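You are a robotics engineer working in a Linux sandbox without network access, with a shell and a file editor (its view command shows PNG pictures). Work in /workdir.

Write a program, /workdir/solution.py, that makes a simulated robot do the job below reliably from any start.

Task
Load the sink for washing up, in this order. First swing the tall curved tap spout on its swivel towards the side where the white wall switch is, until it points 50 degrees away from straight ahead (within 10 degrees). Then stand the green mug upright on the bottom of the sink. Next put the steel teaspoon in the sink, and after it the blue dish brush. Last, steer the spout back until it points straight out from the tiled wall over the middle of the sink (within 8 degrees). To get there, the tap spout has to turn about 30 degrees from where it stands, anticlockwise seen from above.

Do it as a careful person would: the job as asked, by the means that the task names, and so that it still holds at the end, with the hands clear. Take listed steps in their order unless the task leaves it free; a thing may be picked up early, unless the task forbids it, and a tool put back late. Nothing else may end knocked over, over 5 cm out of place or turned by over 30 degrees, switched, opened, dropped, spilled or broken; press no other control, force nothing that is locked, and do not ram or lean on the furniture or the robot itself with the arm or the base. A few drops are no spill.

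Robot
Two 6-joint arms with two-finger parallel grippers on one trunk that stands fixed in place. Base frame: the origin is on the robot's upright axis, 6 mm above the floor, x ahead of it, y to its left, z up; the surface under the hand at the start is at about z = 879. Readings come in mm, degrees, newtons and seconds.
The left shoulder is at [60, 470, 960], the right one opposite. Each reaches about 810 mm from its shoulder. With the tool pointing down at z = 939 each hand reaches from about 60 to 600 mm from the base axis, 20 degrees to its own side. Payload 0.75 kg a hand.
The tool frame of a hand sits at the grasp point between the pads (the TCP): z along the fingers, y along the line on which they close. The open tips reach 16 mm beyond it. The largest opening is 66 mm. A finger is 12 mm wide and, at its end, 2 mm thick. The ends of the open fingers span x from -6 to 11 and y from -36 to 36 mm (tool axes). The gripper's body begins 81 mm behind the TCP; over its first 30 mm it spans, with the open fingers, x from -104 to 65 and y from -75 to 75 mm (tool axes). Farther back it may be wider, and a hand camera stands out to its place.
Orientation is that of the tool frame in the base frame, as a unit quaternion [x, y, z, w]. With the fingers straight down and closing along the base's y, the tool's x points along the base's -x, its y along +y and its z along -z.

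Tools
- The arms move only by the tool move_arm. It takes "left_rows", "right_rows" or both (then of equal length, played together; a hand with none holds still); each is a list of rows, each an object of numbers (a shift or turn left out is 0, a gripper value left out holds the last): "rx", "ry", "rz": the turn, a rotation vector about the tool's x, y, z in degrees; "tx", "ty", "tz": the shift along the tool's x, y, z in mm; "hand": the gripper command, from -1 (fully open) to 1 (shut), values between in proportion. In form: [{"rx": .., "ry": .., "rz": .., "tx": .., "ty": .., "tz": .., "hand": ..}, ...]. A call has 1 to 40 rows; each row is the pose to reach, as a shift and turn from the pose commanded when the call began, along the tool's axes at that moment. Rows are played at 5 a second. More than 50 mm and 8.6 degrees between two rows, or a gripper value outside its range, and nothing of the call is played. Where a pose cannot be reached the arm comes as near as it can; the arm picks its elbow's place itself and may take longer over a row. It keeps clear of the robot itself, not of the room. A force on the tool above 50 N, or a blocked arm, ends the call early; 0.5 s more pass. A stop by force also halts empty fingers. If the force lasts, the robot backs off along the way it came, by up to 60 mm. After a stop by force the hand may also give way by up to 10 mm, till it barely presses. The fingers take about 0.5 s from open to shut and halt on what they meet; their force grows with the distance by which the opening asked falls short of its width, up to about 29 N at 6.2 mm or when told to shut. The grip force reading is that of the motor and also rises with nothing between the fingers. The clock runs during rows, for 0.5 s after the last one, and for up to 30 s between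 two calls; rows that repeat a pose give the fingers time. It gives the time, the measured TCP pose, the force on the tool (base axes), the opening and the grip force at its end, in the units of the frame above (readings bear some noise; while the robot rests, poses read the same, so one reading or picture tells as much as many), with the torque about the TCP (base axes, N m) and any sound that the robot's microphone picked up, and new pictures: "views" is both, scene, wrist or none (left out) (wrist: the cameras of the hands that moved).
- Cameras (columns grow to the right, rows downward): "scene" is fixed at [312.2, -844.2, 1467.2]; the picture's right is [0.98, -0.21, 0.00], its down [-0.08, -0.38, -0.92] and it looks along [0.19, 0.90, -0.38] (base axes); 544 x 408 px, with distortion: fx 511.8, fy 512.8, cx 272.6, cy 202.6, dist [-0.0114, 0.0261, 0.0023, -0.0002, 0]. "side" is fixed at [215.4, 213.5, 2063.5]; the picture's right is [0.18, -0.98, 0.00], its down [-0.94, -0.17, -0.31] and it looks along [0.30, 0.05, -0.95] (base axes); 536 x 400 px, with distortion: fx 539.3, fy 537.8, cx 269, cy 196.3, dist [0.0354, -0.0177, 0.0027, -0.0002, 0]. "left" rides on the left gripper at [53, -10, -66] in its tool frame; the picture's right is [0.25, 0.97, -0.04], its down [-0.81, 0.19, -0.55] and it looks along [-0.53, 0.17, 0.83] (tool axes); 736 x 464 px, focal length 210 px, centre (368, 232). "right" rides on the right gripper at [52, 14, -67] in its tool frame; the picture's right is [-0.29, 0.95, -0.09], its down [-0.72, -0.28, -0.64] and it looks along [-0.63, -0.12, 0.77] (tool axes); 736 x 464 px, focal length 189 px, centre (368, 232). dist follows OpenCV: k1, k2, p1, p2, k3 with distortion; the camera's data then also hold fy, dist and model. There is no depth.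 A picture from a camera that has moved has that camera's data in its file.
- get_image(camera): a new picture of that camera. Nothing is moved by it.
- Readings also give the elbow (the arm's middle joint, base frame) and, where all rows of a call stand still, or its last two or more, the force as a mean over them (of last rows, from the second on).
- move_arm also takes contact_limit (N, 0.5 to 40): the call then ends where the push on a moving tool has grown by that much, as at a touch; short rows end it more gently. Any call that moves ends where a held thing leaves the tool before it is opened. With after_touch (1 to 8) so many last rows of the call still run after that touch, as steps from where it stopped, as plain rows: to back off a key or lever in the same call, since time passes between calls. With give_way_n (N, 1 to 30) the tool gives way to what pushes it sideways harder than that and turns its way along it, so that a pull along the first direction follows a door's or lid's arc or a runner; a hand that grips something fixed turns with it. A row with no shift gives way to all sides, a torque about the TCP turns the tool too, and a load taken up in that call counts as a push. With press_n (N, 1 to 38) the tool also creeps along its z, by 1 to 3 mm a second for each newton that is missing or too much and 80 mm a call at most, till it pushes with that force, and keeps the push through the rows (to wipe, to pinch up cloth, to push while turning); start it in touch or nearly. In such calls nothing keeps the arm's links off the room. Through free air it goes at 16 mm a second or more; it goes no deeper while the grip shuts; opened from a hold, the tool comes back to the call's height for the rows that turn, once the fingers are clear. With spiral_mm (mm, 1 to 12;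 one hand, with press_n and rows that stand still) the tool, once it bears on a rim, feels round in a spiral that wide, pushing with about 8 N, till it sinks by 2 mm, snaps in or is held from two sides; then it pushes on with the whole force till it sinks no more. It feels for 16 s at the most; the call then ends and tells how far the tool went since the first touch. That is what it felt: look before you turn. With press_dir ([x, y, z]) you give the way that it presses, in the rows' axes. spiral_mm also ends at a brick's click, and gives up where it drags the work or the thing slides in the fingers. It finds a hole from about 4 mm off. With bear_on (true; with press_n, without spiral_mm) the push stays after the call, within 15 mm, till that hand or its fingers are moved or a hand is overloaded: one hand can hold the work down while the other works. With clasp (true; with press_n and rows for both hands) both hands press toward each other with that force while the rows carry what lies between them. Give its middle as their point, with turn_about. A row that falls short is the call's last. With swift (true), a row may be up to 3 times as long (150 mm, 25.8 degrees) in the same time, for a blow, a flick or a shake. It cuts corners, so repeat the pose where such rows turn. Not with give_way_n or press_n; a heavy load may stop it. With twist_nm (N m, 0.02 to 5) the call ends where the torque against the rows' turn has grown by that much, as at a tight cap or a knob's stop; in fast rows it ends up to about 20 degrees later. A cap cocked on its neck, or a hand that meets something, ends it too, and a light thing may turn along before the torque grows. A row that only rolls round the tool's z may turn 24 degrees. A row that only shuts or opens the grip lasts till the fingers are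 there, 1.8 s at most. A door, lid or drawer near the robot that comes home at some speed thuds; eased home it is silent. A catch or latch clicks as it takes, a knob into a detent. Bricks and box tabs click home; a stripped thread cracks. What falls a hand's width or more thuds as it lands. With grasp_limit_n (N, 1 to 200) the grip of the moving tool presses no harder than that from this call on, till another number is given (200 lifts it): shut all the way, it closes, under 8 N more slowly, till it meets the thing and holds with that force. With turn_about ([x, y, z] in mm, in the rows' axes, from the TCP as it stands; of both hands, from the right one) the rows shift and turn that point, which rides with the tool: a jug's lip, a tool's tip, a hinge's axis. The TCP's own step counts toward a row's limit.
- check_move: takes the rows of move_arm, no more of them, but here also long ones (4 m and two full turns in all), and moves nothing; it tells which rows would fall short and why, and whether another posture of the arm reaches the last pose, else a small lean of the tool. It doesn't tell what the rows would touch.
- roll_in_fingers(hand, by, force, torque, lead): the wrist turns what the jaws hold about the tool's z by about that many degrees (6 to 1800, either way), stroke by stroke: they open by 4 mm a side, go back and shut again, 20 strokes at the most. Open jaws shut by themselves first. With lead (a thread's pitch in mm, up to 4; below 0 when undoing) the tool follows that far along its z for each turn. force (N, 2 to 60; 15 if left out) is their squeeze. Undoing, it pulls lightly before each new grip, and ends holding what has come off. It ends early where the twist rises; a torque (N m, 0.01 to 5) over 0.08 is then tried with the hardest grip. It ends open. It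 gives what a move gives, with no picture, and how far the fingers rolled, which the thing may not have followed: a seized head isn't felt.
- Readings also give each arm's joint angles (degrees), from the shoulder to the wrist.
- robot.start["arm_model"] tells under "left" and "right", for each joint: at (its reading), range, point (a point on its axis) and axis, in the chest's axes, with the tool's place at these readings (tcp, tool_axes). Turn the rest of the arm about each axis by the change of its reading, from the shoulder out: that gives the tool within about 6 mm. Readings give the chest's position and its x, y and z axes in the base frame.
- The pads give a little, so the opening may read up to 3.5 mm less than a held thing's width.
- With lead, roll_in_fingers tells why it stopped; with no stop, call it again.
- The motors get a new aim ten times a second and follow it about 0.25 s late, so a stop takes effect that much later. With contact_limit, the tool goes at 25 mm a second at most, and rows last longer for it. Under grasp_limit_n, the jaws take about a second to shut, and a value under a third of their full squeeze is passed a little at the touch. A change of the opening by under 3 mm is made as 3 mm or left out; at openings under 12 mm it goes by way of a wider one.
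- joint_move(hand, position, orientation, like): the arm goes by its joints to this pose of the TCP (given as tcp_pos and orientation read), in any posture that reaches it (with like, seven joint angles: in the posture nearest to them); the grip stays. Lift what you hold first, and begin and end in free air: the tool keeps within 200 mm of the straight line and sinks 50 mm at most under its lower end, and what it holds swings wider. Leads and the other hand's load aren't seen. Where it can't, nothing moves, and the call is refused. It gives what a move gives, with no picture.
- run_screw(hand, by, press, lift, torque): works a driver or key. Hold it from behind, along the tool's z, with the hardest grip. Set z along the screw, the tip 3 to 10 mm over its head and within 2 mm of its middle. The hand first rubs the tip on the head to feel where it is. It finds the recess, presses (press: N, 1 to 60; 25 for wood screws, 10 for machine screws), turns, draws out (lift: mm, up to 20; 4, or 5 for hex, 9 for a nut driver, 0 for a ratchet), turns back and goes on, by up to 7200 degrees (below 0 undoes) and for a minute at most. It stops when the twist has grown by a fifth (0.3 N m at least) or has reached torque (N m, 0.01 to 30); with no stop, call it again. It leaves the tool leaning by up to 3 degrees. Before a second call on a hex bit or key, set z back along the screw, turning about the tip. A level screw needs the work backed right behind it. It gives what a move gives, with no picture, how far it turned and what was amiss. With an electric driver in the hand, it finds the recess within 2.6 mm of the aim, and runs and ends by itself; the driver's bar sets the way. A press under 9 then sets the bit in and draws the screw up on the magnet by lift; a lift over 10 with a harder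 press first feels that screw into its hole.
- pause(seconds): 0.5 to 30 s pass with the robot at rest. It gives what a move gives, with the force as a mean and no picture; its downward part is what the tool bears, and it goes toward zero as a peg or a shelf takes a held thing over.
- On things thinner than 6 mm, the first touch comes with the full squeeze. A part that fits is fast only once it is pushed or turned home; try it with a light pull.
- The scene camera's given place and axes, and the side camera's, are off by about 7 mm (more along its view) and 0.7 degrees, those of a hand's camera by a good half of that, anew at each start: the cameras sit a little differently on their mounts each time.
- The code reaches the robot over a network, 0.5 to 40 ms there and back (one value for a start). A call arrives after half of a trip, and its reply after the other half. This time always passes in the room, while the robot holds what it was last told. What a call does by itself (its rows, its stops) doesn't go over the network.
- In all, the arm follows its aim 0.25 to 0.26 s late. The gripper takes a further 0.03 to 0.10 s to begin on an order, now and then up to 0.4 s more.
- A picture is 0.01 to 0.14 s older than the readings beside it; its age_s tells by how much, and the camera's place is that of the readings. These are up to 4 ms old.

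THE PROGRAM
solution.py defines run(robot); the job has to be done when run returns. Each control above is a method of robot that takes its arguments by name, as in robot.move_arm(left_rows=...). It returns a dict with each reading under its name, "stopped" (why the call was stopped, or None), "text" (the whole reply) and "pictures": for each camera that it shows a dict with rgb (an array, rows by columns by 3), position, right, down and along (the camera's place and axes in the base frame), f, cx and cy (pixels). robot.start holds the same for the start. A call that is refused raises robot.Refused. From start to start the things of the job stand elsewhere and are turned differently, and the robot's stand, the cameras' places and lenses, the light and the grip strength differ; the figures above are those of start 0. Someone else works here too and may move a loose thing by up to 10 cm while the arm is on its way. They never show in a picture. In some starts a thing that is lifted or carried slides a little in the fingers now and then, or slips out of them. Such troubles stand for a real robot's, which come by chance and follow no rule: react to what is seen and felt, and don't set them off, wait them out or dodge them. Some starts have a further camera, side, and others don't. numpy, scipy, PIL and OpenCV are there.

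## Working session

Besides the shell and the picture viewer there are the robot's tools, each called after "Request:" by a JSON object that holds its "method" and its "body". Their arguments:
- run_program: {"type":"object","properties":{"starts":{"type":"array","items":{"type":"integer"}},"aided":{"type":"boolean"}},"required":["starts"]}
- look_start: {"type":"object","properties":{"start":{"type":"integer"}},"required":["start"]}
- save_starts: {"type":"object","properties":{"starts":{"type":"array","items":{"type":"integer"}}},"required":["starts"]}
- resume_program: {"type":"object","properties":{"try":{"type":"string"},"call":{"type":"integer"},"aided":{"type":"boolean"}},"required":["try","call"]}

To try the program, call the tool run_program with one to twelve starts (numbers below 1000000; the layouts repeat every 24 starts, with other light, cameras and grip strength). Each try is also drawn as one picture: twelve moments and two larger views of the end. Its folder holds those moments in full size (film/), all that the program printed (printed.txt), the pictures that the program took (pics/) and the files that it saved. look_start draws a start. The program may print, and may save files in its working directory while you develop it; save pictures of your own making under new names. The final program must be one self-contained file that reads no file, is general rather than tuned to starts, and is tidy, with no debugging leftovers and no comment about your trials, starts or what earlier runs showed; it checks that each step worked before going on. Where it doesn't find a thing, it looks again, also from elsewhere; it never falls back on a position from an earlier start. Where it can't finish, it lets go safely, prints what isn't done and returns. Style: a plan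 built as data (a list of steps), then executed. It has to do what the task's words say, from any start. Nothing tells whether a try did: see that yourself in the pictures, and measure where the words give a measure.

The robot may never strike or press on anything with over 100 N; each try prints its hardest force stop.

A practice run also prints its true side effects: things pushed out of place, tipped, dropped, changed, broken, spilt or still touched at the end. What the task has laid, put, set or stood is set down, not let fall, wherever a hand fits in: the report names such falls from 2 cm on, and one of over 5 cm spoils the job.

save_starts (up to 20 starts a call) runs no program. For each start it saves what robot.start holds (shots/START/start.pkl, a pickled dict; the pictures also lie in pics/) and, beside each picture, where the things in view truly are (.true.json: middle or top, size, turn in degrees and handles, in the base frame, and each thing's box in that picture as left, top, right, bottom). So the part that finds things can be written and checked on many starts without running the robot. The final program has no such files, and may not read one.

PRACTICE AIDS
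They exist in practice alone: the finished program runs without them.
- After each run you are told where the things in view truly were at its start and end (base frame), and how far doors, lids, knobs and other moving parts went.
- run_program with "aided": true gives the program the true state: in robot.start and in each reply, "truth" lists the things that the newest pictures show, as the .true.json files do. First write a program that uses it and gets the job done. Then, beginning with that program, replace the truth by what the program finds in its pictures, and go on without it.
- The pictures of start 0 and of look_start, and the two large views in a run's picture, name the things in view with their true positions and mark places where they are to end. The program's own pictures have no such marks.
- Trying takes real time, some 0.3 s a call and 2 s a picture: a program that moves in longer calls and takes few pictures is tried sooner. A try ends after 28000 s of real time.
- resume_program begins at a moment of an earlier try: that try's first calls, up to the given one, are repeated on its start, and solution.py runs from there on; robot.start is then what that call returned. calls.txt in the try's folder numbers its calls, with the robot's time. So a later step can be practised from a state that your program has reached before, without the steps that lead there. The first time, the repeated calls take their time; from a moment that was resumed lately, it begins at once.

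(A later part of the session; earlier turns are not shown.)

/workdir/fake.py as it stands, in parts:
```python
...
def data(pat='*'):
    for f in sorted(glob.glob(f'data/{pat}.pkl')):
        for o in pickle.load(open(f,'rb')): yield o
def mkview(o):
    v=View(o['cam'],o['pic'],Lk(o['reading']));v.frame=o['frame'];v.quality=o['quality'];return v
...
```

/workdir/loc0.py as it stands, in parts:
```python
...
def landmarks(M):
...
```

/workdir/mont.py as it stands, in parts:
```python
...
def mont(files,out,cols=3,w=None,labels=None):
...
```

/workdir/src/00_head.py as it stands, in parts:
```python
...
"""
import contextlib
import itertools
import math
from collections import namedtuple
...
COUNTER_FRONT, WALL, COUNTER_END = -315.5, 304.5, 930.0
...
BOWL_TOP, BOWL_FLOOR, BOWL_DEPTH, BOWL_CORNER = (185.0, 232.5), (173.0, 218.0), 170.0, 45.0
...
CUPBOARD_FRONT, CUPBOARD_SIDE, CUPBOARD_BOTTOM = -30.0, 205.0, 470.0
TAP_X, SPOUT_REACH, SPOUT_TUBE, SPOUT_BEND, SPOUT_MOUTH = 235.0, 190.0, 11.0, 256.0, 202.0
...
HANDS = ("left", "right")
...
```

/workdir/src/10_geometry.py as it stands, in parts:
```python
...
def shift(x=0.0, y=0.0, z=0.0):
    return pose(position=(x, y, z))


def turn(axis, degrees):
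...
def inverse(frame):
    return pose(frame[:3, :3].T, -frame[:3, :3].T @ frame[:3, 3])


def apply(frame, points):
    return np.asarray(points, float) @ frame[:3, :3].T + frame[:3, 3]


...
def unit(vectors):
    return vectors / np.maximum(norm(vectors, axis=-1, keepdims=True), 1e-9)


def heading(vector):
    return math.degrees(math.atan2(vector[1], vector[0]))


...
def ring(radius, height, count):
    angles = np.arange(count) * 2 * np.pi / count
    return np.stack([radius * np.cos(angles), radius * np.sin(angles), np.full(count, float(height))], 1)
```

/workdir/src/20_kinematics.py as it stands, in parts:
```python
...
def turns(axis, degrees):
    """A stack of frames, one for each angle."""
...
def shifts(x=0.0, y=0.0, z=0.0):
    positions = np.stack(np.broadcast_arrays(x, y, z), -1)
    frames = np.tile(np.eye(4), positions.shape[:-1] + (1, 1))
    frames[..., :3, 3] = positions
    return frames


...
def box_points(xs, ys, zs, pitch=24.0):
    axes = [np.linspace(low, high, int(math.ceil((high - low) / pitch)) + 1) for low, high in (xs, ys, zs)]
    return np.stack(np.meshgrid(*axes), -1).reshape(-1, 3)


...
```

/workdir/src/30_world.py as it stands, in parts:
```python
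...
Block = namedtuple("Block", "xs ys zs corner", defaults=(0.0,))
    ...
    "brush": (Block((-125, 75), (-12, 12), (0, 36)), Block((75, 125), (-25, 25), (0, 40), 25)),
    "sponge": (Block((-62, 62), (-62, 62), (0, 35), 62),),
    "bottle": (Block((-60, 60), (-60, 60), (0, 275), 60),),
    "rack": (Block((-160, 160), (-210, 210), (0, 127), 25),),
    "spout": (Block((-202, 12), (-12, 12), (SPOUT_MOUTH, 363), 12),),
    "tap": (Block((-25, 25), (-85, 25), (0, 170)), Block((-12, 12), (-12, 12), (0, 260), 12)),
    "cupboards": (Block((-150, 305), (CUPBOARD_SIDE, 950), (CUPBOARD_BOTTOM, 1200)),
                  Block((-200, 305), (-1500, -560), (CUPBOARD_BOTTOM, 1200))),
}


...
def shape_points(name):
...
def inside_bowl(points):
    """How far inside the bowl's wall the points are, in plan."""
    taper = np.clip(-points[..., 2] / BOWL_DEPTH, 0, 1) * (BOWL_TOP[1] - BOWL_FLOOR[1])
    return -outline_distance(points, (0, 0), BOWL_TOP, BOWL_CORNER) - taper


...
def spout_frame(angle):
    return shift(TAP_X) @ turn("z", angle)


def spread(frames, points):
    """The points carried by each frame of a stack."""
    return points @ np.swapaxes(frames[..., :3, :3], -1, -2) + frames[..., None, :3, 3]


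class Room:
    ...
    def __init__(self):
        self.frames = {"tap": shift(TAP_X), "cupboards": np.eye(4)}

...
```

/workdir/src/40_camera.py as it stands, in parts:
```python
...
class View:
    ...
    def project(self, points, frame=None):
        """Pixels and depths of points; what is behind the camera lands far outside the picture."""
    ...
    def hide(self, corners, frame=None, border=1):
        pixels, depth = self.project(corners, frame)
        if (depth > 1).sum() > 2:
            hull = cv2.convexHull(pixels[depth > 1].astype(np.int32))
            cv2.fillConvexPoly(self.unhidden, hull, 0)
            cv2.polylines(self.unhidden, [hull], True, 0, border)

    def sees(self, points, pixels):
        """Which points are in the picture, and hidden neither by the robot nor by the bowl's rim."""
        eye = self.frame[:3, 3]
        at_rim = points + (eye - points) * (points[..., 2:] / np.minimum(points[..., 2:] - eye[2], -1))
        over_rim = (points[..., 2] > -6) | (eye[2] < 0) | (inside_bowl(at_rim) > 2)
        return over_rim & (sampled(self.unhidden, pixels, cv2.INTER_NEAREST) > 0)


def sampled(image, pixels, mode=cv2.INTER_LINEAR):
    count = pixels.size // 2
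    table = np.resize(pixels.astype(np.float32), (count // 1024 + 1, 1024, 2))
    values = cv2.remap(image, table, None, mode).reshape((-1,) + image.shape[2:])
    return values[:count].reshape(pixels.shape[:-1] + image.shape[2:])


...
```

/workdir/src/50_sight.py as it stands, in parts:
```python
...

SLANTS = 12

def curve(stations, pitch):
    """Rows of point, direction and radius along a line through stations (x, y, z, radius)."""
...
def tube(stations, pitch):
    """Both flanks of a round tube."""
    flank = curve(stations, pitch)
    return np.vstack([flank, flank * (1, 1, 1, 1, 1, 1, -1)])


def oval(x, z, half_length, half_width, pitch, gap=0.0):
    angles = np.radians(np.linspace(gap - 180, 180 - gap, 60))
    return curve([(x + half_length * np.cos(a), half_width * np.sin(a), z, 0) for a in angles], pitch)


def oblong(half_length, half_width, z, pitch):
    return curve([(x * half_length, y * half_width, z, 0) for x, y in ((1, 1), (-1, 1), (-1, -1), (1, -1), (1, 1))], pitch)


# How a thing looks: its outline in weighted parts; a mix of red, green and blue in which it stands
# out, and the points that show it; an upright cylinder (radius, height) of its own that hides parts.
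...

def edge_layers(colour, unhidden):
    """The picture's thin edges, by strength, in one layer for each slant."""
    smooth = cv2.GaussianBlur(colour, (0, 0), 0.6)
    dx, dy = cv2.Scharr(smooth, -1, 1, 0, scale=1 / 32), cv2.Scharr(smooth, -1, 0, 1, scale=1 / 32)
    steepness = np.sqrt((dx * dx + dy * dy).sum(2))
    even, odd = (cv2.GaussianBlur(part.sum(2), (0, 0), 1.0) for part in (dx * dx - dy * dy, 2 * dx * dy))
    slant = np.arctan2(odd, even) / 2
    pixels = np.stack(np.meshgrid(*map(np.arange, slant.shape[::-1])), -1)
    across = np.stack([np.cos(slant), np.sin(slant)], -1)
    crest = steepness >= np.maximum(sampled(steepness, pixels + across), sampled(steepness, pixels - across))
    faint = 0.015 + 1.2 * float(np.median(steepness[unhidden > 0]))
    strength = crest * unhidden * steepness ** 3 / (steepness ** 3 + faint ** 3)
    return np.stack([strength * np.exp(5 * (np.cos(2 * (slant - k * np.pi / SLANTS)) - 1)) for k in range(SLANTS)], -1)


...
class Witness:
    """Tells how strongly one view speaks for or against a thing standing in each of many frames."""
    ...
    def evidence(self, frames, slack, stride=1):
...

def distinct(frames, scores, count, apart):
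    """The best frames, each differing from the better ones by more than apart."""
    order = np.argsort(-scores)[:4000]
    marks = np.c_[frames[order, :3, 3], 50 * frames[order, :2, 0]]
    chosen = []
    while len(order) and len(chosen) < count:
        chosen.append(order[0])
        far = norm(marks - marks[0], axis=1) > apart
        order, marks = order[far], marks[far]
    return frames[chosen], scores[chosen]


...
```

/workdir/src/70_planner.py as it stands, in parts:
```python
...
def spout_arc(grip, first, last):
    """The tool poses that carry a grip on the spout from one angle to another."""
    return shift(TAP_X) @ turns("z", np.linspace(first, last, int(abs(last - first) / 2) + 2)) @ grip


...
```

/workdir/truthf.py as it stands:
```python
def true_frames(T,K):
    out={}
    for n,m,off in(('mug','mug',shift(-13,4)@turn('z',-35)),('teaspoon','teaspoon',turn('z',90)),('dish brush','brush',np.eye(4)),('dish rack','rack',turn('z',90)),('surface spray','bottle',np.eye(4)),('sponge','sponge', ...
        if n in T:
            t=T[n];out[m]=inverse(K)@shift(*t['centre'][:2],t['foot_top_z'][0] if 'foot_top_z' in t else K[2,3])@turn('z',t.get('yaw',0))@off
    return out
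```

View /workdir/v/m.jpg

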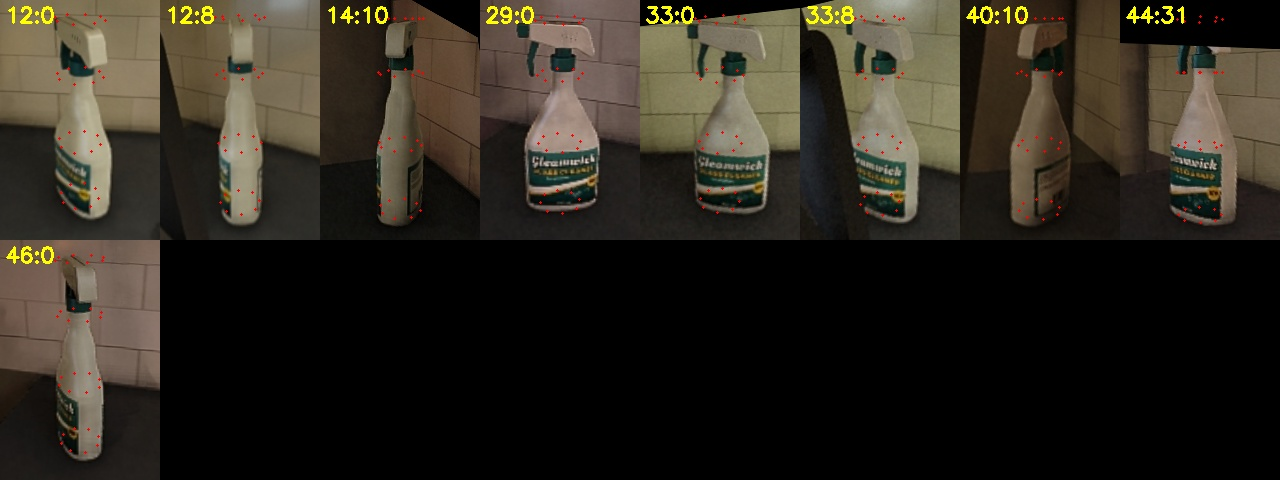

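```bash
cd /workdir && cat o1.txt; grep -h "swung\|back" runs/010*/dbg.txt | awk '{print $3,$0}' | sed 's/.* w /w /' | awk '{printf "%s/%s ", $2,$3}'; mkdir -p old; cp -r src old/src_v1; mv src/80_aided.py old/
python3 - <<'E'
import re
p='/workdir/src/50_sight.py';s=open(p).read()
a=s.index('# How a thing looks');b=s.index('def edge_layers')
s=s[:a]+'''# How a thing looks: its outline in weighted parts; the headings to try; a mix of red, green and blue in
# which it stands out, and the points that show it; an upright cylinder of its own that hides parts.
Look = namedtuple("Look", "parts headings tint tinted body", defaults=(None,) * 4)
GREEN, BLUE, YELLOW, WHITE = (-6.0, 12.0, -6.0), (-4.0, 0.0, 4.0), (-1.0, 4.0, -3.0), (0.6, 0.6, 0.6)
MUG_HANDLE = [(x, 0, z, 4.8) for x, z in ((46, 22), (57, 22), (67, 28), (70, 40), (70, 60), (65, 70), (56, 76), (46, 76))]
BRUSH_HANDLE = [(x, 0, z, radius) for x, z, radius in ((-118, 8, 9.5), (-85, 8, 12), (-55, 10, 12.3), (-25, 14, 11),
                                                       (5, 20, 9), (35, 27, 7.5), (72, 34, 8.5))]
SPOUT_ARCH = [(-SPOUT_REACH / 2 * (1 + math.sin(a)), 0, SPOUT_BEND + SPOUT_REACH / 2 * math.cos(a), SPOUT_TUBE)
              for a in np.linspace(0, math.pi / 2, 10)]
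LOOKS = {
    "mug": Look(((3, oval(0, 90, 37.3, 37.3, 10)), (2, oval(0, 89, 41.3, 41.3, 12)),
                 (1.5, tube([(0, 0, 15, 40), (0, 0, 85, 41.5)], 14)), (2, tube(MUG_HANDLE, 9))),
                range(0, 360, 30), GREEN, np.vstack([ring(39.5, 91, 18), curve(MUG_HANDLE, 14)[:, :3]]), (41.0, 92.0)),
    "brush": Look(((2.5, tube(BRUSH_HANDLE[:4], 12)), (2.5, tube(BRUSH_HANDLE[3:], 12)),
                   (2, oval(98, 31, 20, 20, 7, 35)), (0.7, oval(-116, 8, -9, 9.5, 5, 110))),
                  range(0, 360, 8), BLUE, np.vstack([curve(BRUSH_HANDLE, 14)[:, :3], ring(14, 34, 6) + (98, 0, 0)])),
    "rack": Look(((6, oblong(157, 207, 122, 30)),), range(-5, 180, 5), WHITE, oblong(157, 207, 122, 30)[:, :3]),
    "sponge": Look(((6, oblong(44, 30, 31, 10)),), range(0, 180, 15), YELLOW, box_points((-38, 38), (-24, 24), (31, 31))),
    "bottle": Look(((2, tube([(0, 0, 10, 42), (0, 0, 110, 42)], 20)), (4, tube([(0, 0, 140, 27), (0, 0, 175, 14), (0, 0, 215, 16)], 10))),
                   (0,), WHITE, box_points((0, 0), (0, 0), (100, 190), 10)),
    "teaspoon": Look(((4, oval(46.5, 3.5, 21, 14, 5, 12)), (2, curve([(-63, 6, 2.5, 0), (25, 2.6, 2.5, 0)], 8)),
                      (2, curve([(-63, -6, 2.5, 0), (25, -2.6, 2.5, 0)], 8)), (0.6, oval(-62, 2.5, -5.5, 6, 3.5, 110))),
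                     range(0, 360, 9)),
}
SPOUT_LOOK = Look(((3, tube(SPOUT_ARCH, 10)), (4, tube([SPOUT_ARCH[-1], (-SPOUT_REACH, 0, SPOUT_MOUTH, 12)], 6))))


'''+s[b:]
a=s.index('def distinct')
s=s[:a]+'''def landmarks(frames):
    """Place and heading of frames, scaled so that their differences compare in mm."""
    return np.concatenate([frames[..., :3, 3], 50 * frames[..., :2, 0]], -1)


def difference(frames, other):
    return norm(landmarks(frames) - landmarks(other), axis=-1)


def distinct(frames, scores, count):
    """The best frames that differ clearly from all better ones, and their scores."""
    order = np.argsort(-scores)[:4000]
    marks, chosen = landmarks(frames[order]), []
    while len(order) and len(chosen) < count:
        chosen.append(order[0])
        far = norm(marks - marks[0], axis=1) > 10
        order, marks = order[far], marks[far]
    return frames[chosen], scores[chosen]


def best_fits(witnesses, frames, expected=None):
    """Narrows frames down to the few that are supported best; in doubt, the expected one is favoured."""
    around, pitch = np.array(list(itertools.product((-1, 0, 1), repeat=3)), float), SEARCH_PITCH
    for slack, stride, count in ((4.0, 3, 400), (2.0, 2, 80), (1.4, 1, 30), (1.0, 1, 20), (1.0, 1, 20)):
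        scores = np.concatenate([sum(witness.evidence(batch, slack, stride) for witness in witnesses)
                                 for batch in np.array_split(frames, len(frames) // 4000 + 1)])
        if expected is not None:
            scores += 0.7 * np.exp(-(difference(frames, expected) / 20) ** 2)
        best, scores = distinct(frames, scores, count)
        pitch *= 0.5
        frames = (best[:, None] @ shifts(*(around[:, :2] * pitch).T) @ turns("z", around[:, 2] * pitch)).reshape(-1, 4, 4)
    return best, scores


def surface_under(points):
    points = np.array(points, float)
    points[..., 2] = 0
    points[..., 2] = np.where(inside_bowl(points) > 0, -BOWL_DEPTH, 0)
    return points


def resting_frames(centre, radius, headings):
    """Frames on the counter and on the sink's floor around a place."""
    places = box_points((-radius, radius), (-radius, radius), (0, 0), SEARCH_PITCH)
    places = places[norm(places, axis=1) <= radius] + centre
    places = surface_under(places[(places[:, 0] > COUNTER_FRONT) & (places[:, 0] < WALL)])
    return (shifts(*places.T)[:, None] @ turns("z", headings)).reshape(-1, 4, 4)


def recognise(room, name, views, spots, radius):
    """The frame in which the views show the thing best, each searched around its spot; and the evidence for it."""
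    look, expected = LOOKS[name], room.frames.get(name)
    witnesses = [Witness(view.apart_from(room, name), look) for view in views]
    hints = [best_fits([witness], resting_frames(spot, radius, look.headings), expected)[0]
             for witness, spot in zip(witnesses, spots)]
    frames, scores = best_fits(witnesses, np.vstack(hints), expected)
    return frames[0], scores[0]


def recognise_spout(views):
    """The angle at which the views show the spout best, and the evidence for it."""
    angles = np.arange(-90, 90, 0.25)
    scores = sum(Witness(view, SPOUT_LOOK).evidence(spout_frame(angles), 2.0) for view in views)
    return angles[scores.argmax()], scores.max()


'''
s=s.replace('SLANTS = 12','SLANTS, SEARCH_PITCH = 12, 9.0')
open(p,'w').write(s)

p='/workdir/src/30_world.py';s=open(p).read()
s=s.replace('''    return shift(TAP_X) @ turn("z", angle)''','''    return shift(TAP_X) @ turns("z", angle)''')
s=s.replace('''                  Block((-200, 305), (-1500, -560), (CUPBOARD_BOTTOM, 1200))),
''','''                  Block((-200, 305), (-1500, -560), (CUPBOARD_BOTTOM, 1200))),
    "unexplored": (Block((-30, 305), (-1500, 950), (0, 365)),),
''')
s=s.replace('''"cupboards": np.eye(4)}''','''"cupboards": np.eye(4), "unexplored": np.eye(4)}''')
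open(p,'w').write(s)

p='/workdir/src/40_camera.py';s=open(p).read()
s=s.replace('''    def sees(self''','''    def apart_from(self, room, name):
        """A copy in which the known things that could be mistaken for the named one are masked too."""
        view = copy.copy(self)
        view.unhidden = self.unhidden.copy()
        for other in {"mug", "sponge", "tap", "spout"} & set(room.frames) - {name}:
            view.hide(apply(room.frames[other], shape_points(other)))
        return view

    def sees(self''')
open(p,'w').write(s)
p='/workdir/src/00_head.py';s=open(p).read()
s=s.replace('import contextlib\n','import contextlib\nimport copy\n')
open(p,'w').write(s)
p='/workdir/src/30_world.py';s=open(p).read()
s=s.replace('''"sponge": (Block((-62, 62), (-62, 62), (0, 35), 62),),''','''"sponge": (Block((-47, 47), (-33, 33), (0, 34)),),''')
s=s.replace('''"spout": (Block((-202, 12), (-12, 12), (SPOUT_MOUTH, 363), 12),),''','''"spout": (Block((-202, 12), (-12, 12), (SPOUT_MOUTH, 363)),),''')
open(p,'w').write(s)
p='/workdir/src/70_planner.py';s=open(p).read()
s=s.replace('''shift(TAP_X) @ turns("z", np.linspace(first, last, int(abs(last - first) / 2) + 2)) @ grip''','''spout_frame(np.linspace(first, last, int(abs(last - first) / 2) + 2)) @ grip''')
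open(p,'w').write(s)
E
cat > t.py <<'E'
from fake import *
for o in data('010*'):
    v=mkview(o);F=o['F']['spout'];P=apply(F,np.vstack([r[:,:3] for w,r in SPOUT_LOOK.parts]));vis=v.sees(P,v.project(P)[0]).mean()
    if vis<0.5 or o['cam'] not in HANDS:continue
    a,s=recognise_spout([v]);t=heading(F[:3,0])
    an=np.arange(-90,90,0.25);sc=Witness(v,SPOUT_LOOK).evidence(spout_frame(an),2.0)
    print(f"{o['run'][9:]}:{o['i']}{o['cam'][0]} d{norm(P[-1]-v.frame[:3,3]):.0f} {t:.0f} e{a-t:.1f} s{s:.1f} f{sc[abs(an-t)>5].max():.1f}",end=' | ')
E
python3 t.py
```

```text
0: l(-70,-121) lean1/0/0 c0.1 | l(-68,53) lean2/1/2 c0.2 | r(-268,-330) lean1/-1/0 c0.1 > l(16,120) lean7/6/0 c1.1 |  9
1: l(-268,179) lean1/0/0 c1.2 > r(-81,96) lean5/0/0 c0.7 | l(-274,126) lean2/0/-0 c1.1 > r(-74,-73) lean9/-2/-1 c0.6 | r(38,-84) lean9/5/0 c0.3 |  10
2: l(70,113) lean3/0/0 c1.1 | l(-58,26) lean1/1/7 c0.7 | r(3,-109) lean11/6/0 c0.8 |  7
3: l(19,123) lean0/0/0 c0.3 | l(-56,-41) lean4/-0/2 c0.3 | r(-263,-323) lean12/0/0 c0.6 > l(3,-120) lean8/-2/0 c0.4 |  8
4: l(-268,164) lean0/0/0 c1.0 > r(-88,66) lean5/0/0 c0.9 | l(-269,94) lean24/2/-3 c2.0 > r(-54,-75) lean7/1/1 c0.4 | r(66,-65) lean23/-9/0 c3.5 |  9
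5: l(-268,74) lean1/0/0 c0.7 > r(-59,45) lean3/0/0 c0.3 | l(-269,-37) lean29/3/-17 c6.3 > r(-49,-105) lean4/1/3 c0.3 | r(52,-104) lean20/-9/0 c3.6 |  9
6: l(-37,147) lean8/0/0 c2.5 | l(-262,110) lean4/-0/0 c0.7 > r(-48,23) lean14/3/-4 c1.1 | r(-12,-101) lean11/-5/0 c0.8 |  8
7: l(-267,127) lean1/0/0 c1.6 > r(74,-113) lean8/0/0 c2.0 | l(-266,26) lean16/-1/-3 c0.9 > r(-67,-120) lean8/0/-6 c0.9 | r(-54,38) lean18/4/0 c1.6 |  9
8: l(-268,162) lean1/0/0 c1.2 > r(-92,106) lean1/0/0 c0.1 | l(-261,184) lean1/-0/-3 c1.2 > r(43,-78) lean6/1/4 c0.3 | r(-71,-34) lean8/8/0 c0.8 |  12
9: l(-268,233) lean1/0/0 c0.7 > r(25,-150) lean1/0/0 c0.6 | l(-263,216) lean1/-0/-3 c1.3 > r(-58,-27) lean7/1/1 c0.8 | r(-18,117) lean14/5/0 c0.6 |  13
10: l(-267,127) lean0/0/0 c0.6 > r(47,-119) lean8/0/0 c1.4 | l(-263,136) lean1/-0/-3 c1.2 > r(-56,-108) lean11/-4/2 c3.2 | r(-38,43) lean21/-3/0 c1.7 |  9
11: l(-36,149) lean12/0/0 c4.3 | l(-274,106) lean20/1/-8 c2.4 > r(-80,-111) lean4/-0/0 c0.8 | r(-21,-74) lean2/2/0 c0.4 |  7
12: l(-268,208) lean0/0/0 c1.6 > r(-75,54) lean0/0/0 c0.3 | l(-275,144) lean4/-0/0 c1.3 > r(-60,-121) lean2/2/2 c1.4 | r(10,-63) lean14/11/0 c1.9 |  9
13: l(-268,126) lean0/0/0 c0.6 > r(-100,127) lean3/0/0 c0.4 | l(-270,147) lean15/-1/-7 c2.4 > r(24,-82) lean1/0/9 c0.4 | r(-71,-10) lean10/10/0 c1.1 |  12
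14: l(8,129) lean2/0/0 c0.1 | l(69,-68) lean29/-2/18 c5.3 | l(-109,-19) lean29/-28/0 c6.9 |  7
15: l(-43,131) lean3/0/0 c2.1 | l(-275,144) lean1/-0/-3 c0.6 > r(13,-102) lean4/-0/0 c0.1 | r(10,-18) lean6/6/0 c2.5 |  8
16: l(-83,-110) lean0/0/0 c0.1 | l(-64,78) lean4/-0/0 c0.2 | l(104,-24) lean29/27/0 c6.6 |  7
17: l(-268,85) lean0/0/0 c0.7 > r(56,-123) lean4/0/0 c0.4 | l(-270,147) lean14/1/-2 c1.6 > r(-71,-81) lean6/1/4 c0.8 | r(-27,58) lean15/6/0 c1.3 |  10
18: l(79,-86) lean3/0/0 c0.6 | l(-51,-104) lean10/2/-0 c0.6 | r(-273,-239) lean14/1/0 c1.0 > l(10,98) lean2/-1/0 c0.3 |  10
19: l(-73,94) lean6/0/0 c3.2 | l(-269,94) lean8/1/-1 c0.4 > r(-74,-90) lean2/-2/-0 c0.3 | r(48,-85) lean21/-11/0 c2.1 |  7
20: l(-109,111) lean10/0/0 c6.2 | l(-262,29) lean8/-1/5 c3.1 > r(-77,-102) lean2/-1/-0 c0.4 | r(29,-104) lean2/0/0 c1.5 |  8
21: l(-98,132) lean3/0/0 c1.4 | l(-269,94) lean1/-0/-3 c1.2 > r(-59,-8) lean6/1/4 c0.3 | r(24,-97) lean4/1/0 c0.8 |  8
22: r(-11,99) lean17/0/0 c4.2 | l(-263,240) lean15/-1/0 c1.9 > r(-72,-100) lean0/0/2 c0.1 | r(71,-78) lean15/-11/0 c1.7 |  10
23: l(-268,157) lean0/0/0 c0.8 > r(36,-155) lean2/0/0 c1.2 | l(-269,94) lean19/2/-4 c2.2 > r(-81,-44) lean10/-3/5 c1.0 | r(-26,82) lean17/0/0 c1.1 |  10
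38: l(8,129) lean2/0/0 c0.1 | l(69,-68) lean29/-2/18 c5.3 | l(-109,-19) lean29/-28/0 c6.9 |  7
19.9/49.8 65.8/49.8 19.3/0.9 65.8/0.8 19.5/49.2 65.6/49.3 39.7/[307.0, 39.7/[307.0, 39.7/[307.0, 39.7/[307.0, 19.5/1.5 65.9/1.4 19.9/49.5 66.1/49.5 19.9/0.9 66.1/0.8 19.6/49.0 66.0/49.1 19.2/0.2 66.0/0.2 21.2/49.4 65.6/49.4 19.6/49.6 65.8/49.6 19.9/0.2 66.0/0.1 19.6/49.4 66.1/49.4 0.0/[477.0, 19.3/0.9 65.8/0.8 20.1/49.1 66.0/49.1 19.1/-0.1 65.7/-0.1 28:0r d504 20 e0.2 s2.5 f2.2 | 28:10l d744 20 e-4.2 s2.1 f2.1 | 28:19r d147 20 e-0.2 s2.5 f1.3 | 28:25r d144 50 e0.5 s3.0 f2.1 | 28:90l d620 50 e0.5 s2.1 f1.6 | 28:162r d145 50 e0.2 s3.4 f1.6 | 28:168r d143 1 e-5.0 s2.5 f2.5 | 29:0r d464 20 e-6.2 s2.2 f2.2 | 29:10l d749 20 e2.0 s1.9 f1.8 | 29:19r d147 20 e-4.0 s2.6 f0.6 | 29:25r d150 49 e-1.3 s2.8 f1.4 | 29:81l d672 49 e1.7 s1.2 f0.7 | 29:216r d153 49 e0.5 s3.3 f1.3 | 29:222r d148 1 e0.3 s2.2 f0.8 | 33:0r d473 20 e0.5 s2.1 f0.7 | 33:10l d759 20 e7.8 s2.3 f2.3 | 33:19r d140 20 e-0.5 s2.9 f1.1 | 33:25r d141 50 e0.5 s2.8 f1.0 | 33:163r d141 50 e0.5 s2.6 f1.9 | 33:169r d139 1 e-0.1 s2.7 f0.9 | 35:10l d738 20 e-2.8 s1.8 f1.7 | 35:19r d146 20 e0.2 s2.3 f1.3 | 35:25r d141 49 e0.6 s2.5 f2.2 | 35:31l d661 49 e-0.9 s1.7 f1.3 | 35:139r d142 49 e0.9 s3.1 f1.5 | 35:145r d140 0 e-0.2 s2.7 f1.2 | 38:0l d436 20 e1.5 s2.2 f1.8 | 38:14r d563 20 e-102.2 s2.2 f2.2 | 38:19l d146 20 e0.0 s2.7 f0.5 | 38:25l d142 49 e0.9 s2.9 f1.2 | 40:0l d492 20 e-0.5 s2.0 f0.7 | 40:19l d139 20 e-0.8 s3.3 f2.3 | 40:25l d138 50 e0.4 s3.1 f0.7 | 40:136l d142 50 e0.4 s3.2 f1.1 | 40:142l d140 0 e85.2 s3.0 f3.0 | 44:10l d747 20 e-2.8 s1.8 f1.8 | 44:19r d144 20 e0.2 s3.0 f0.5 | 44:25r d146 49 e0.4 s3.3 f1.6 | 44:164r d148 49 e0.9 s3.1 f1.3 | 44:170r d146 1 e0.4 s2.7 f-0.2 | 46:0r d449 20 e0.8 s2.0 f1.9 | 46:10l d758 20 e-5.5 s1.9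 f1.9 | 46:19r d141 20 e-5.0 s2.0 f1.5 | 46:25r d140 49 e1.1 s3.0 f0.8 | 46:143r d143 49 e0.9 s3.1 f1.7 | 46:149r d141 -0 e-0.4 s2.8 f1.1 | 
```

```bash
cd /workdir && cat > t.py <<'E'
from fake import *
want=['28:168','29:19','40:142','46:19','44:25','35:25'];ims=[];lab=[]
for o in data('010*'):
    k=f"{o['run'][9:]}:{o['i']}"
    if k not in want:continue
    v=mkview(o);F=o['F']['spout'];im=np.ascontiguousarray(o['pic']['rgb'][...,::-1]).copy();im=cv2.resize(im,None,fx=2,fy=2,interpolation=cv2.INTER_CUBIC)
    eye=apply(inverse(F),v.frame[:3,3])
    for w,r in SPOUT_LOOK.parts:
        n=unit(np.cross(r[:,3:6],r[:,:3]-eye));P=apply(F,r[:,:3]+n*r[:,6:]);px=v.project(P)[0]
        for p,s in zip(px,v.sees(P,px)):cv2.circle(im,tuple((p*2+.5).astype(int)),2,(0,255,0) if s else (0,0,255),-1)
    ims.append(im[100:800,336:1136]);lab.append(k)
mont(ims,'v/m.jpg',3,w=1700,labels=lab)
E
python3 t.py
```

```text
(no output)
```

View /workdir/v/m.jpg

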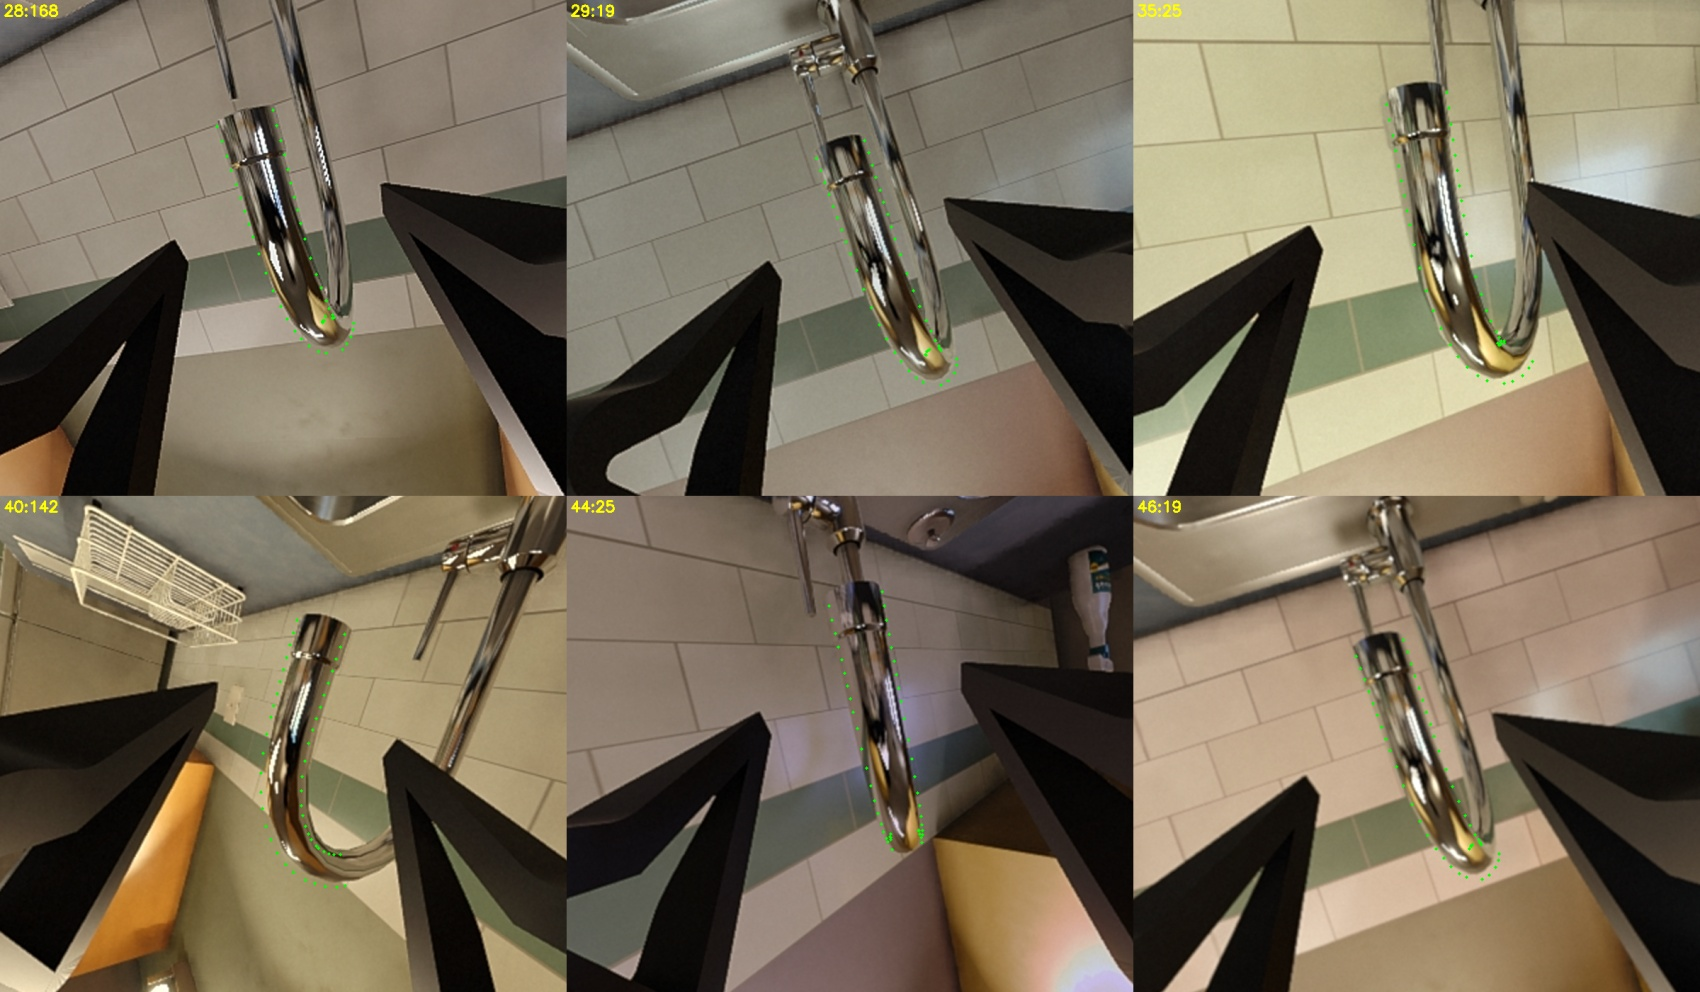

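```bash
cd /workdir && cat > t.py <<'E'
from fake import *
SPINE=curve(SPOUT_ARCH[2:]+[(-190,0,202,11)],7)
def ev(view,frames,mode):
    grey=view.colour.mean(2)
    if mode==0:
        g=np.hypot(cv2.Scharr(grey,-1,1,0,scale=1/32),cv2.Scharr(grey,-1,0,1,scale=1/32));busy=cv2.GaussianBlur(np.tanh(g/0.12),(0,0),1.0)
    else:
        small=cv2.resize(grey,None,fx=1/8,fy=1/8,interpolation=cv2.INTER_AREA)
        busy=np.tanh(np.abs(grey-cv2.resize(ndimage.median_filter(small,13),grey.shape[::-1]))/0.4)
        if mode==2:
            g=np.hypot(cv2.Scharr(grey,-1,1,0,scale=1/32),cv2.Scharr(grey,-1,0,1,scale=1/32));busy=np.maximum(busy,np.tanh(g/0.12))
        busy=cv2.GaussianBlur(busy,(0,0),1.0)
    eyes=(view.frame[:3,3]-frames[:,None,:3,3])@frames[:,:3,:3]
    n=unit(np.cross(SPINE[:,3:6],SPINE[:,:3]-eyes))
    vals=[];seen=True
    for off in(-20,-15,-7,0,7,15,20):
        P=spread(frames,SPINE[:,:3]+off*n);px=view.project(P)[0];seen=seen&view.sees(P,px);vals.append(sampled(busy,px))
    V=np.array(vals);c=V[2:5].mean(0)-(V[:2].mean(0)+V[5:].mean(0))/2
    return (c*seen).mean(1)
an=np.arange(-90,90,0.25);R=[]
for o in data('0*'):
    v=mkview(o);F=o['F']['spout'];P=apply(F,SPINE[:,:3]);vis=v.sees(P,v.project(P)[0]).mean()
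    if vis<0.6 or (o['cam'] not in HANDS and (o['cam']=='side' or o['i']%3)):continue
    t=heading(F[:3,0]);r=[int(o['run'][9:]),o['i'],norm(P[-1]-v.frame[:3,3]) if o['cam'] in HANDS else 2000]
    for m in range(3):
        sc=ev(v,spout_frame(an),m);r+=[an[sc.argmax()]-t,sc.max(),sc[abs(an-t)>8].max()]
    R.append(r)
R=np.array(R);np.set_printoptions(precision=2)
for lo,hi in((0,200),(200,600),(600,1000),(1500,2500)):
    Q=R[(R[:,2]>lo)&(R[:,2]<hi)];print(lo,hi,len(Q))
    for m in range(3):
        e,s,f=Q[:,3+3*m:6+3*m].T;print('  ',m,'err',np.percentile(abs(e),[50,90,100]),'bias',np.median(e),'s',np.percentile(s,[0,10,50]),'f',np.percentile(f,[50,90,100]))
E
python3 t.py
```

```text
0 200 59
   0 err [  0.5    0.86 104.35] bias -0.10000000000000142 s [0.09 0.38 0.53] f [0.09 0.15 0.27]
   1 err [  0.3    1.99 105.6 ] bias -0.25 s [0.11 0.22 0.3 ] f [0.09 0.18 0.3 ]
   2 err [  0.5    0.86 106.85] bias -0.14999999999999858 s [0.1  0.3  0.39] f [0.1  0.18 0.25]
200 600 12
   0 err [0.5  0.98 2.5 ] bias 0.25 s [0.49 0.51 0.61] f [0.46 0.55 0.55]
   1 err [  0.62  93.08 110.  ] bias 0.25 s [0.2  0.27 0.42] f [0.26 0.31 0.34]
   2 err [ 0.75  2.35 20.5 ] bias 0.375 s [0.32 0.43 0.53] f [0.36 0.45 0.5 ]
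600 1000 14
   0 err [ 6.75 20.65 83.75] bias -6.75 s [0.28 0.29 0.33] f [0.31 0.37 0.38]
   1 err [10.48 66.8  82.5 ] bias -9.375 s [0.09 0.09 0.14] f [0.14 0.21 0.36]
   2 err [ 7.12 60.88 83.75] bias -7.125 s [0.14 0.17 0.25] f [0.24 0.27 0.3 ]
1500 2500 43
   0 err [  1.95  79.75 116.45] bias 0.0 s [0.34 0.35 0.45] f [0.42 0.52 0.58]
   1 err [  7.7   90.45 120.45] bias 1.3999999999999986 s [0.1  0.12 0.32] f [0.25 0.37 0.53]
   2 err [  3.75  86.77 120.45] bias 0.5 s [0.26 0.32 0.39] f [0.31 0.48 0.59]
```

```bash
cd /workdir && cat >> t.py <<'E'
Q=R[R[:,2]<200];print(Q[np.argsort(Q[:,4])[:6],:6]);print(Q[np.argsort(-abs(Q[:,3]))[:4],:6])
E
python3 t.py | tail -10
```

```text
[[   2.     24.     73.86 -104.35    0.09    0.09]
 [  28.    162.    144.46   -0.05    0.34    0.1 ]
 [  46.     25.    139.98    1.4     0.37    0.12]
 [   1.     25.    140.65    0.      0.37    0.07]
 [  12.    243.    150.38   -0.35    0.37    0.03]
 [  29.     25.    149.5    -0.55    0.37    0.1 ]]
[[   2.     24.     73.86 -104.35    0.09    0.09]
 [  46.     25.    139.98    1.4     0.37    0.12]
 [  21.    121.    145.23    1.3     0.47    0.12]
 [  14.     25.    139.92    1.15    0.61    0.06]]
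```

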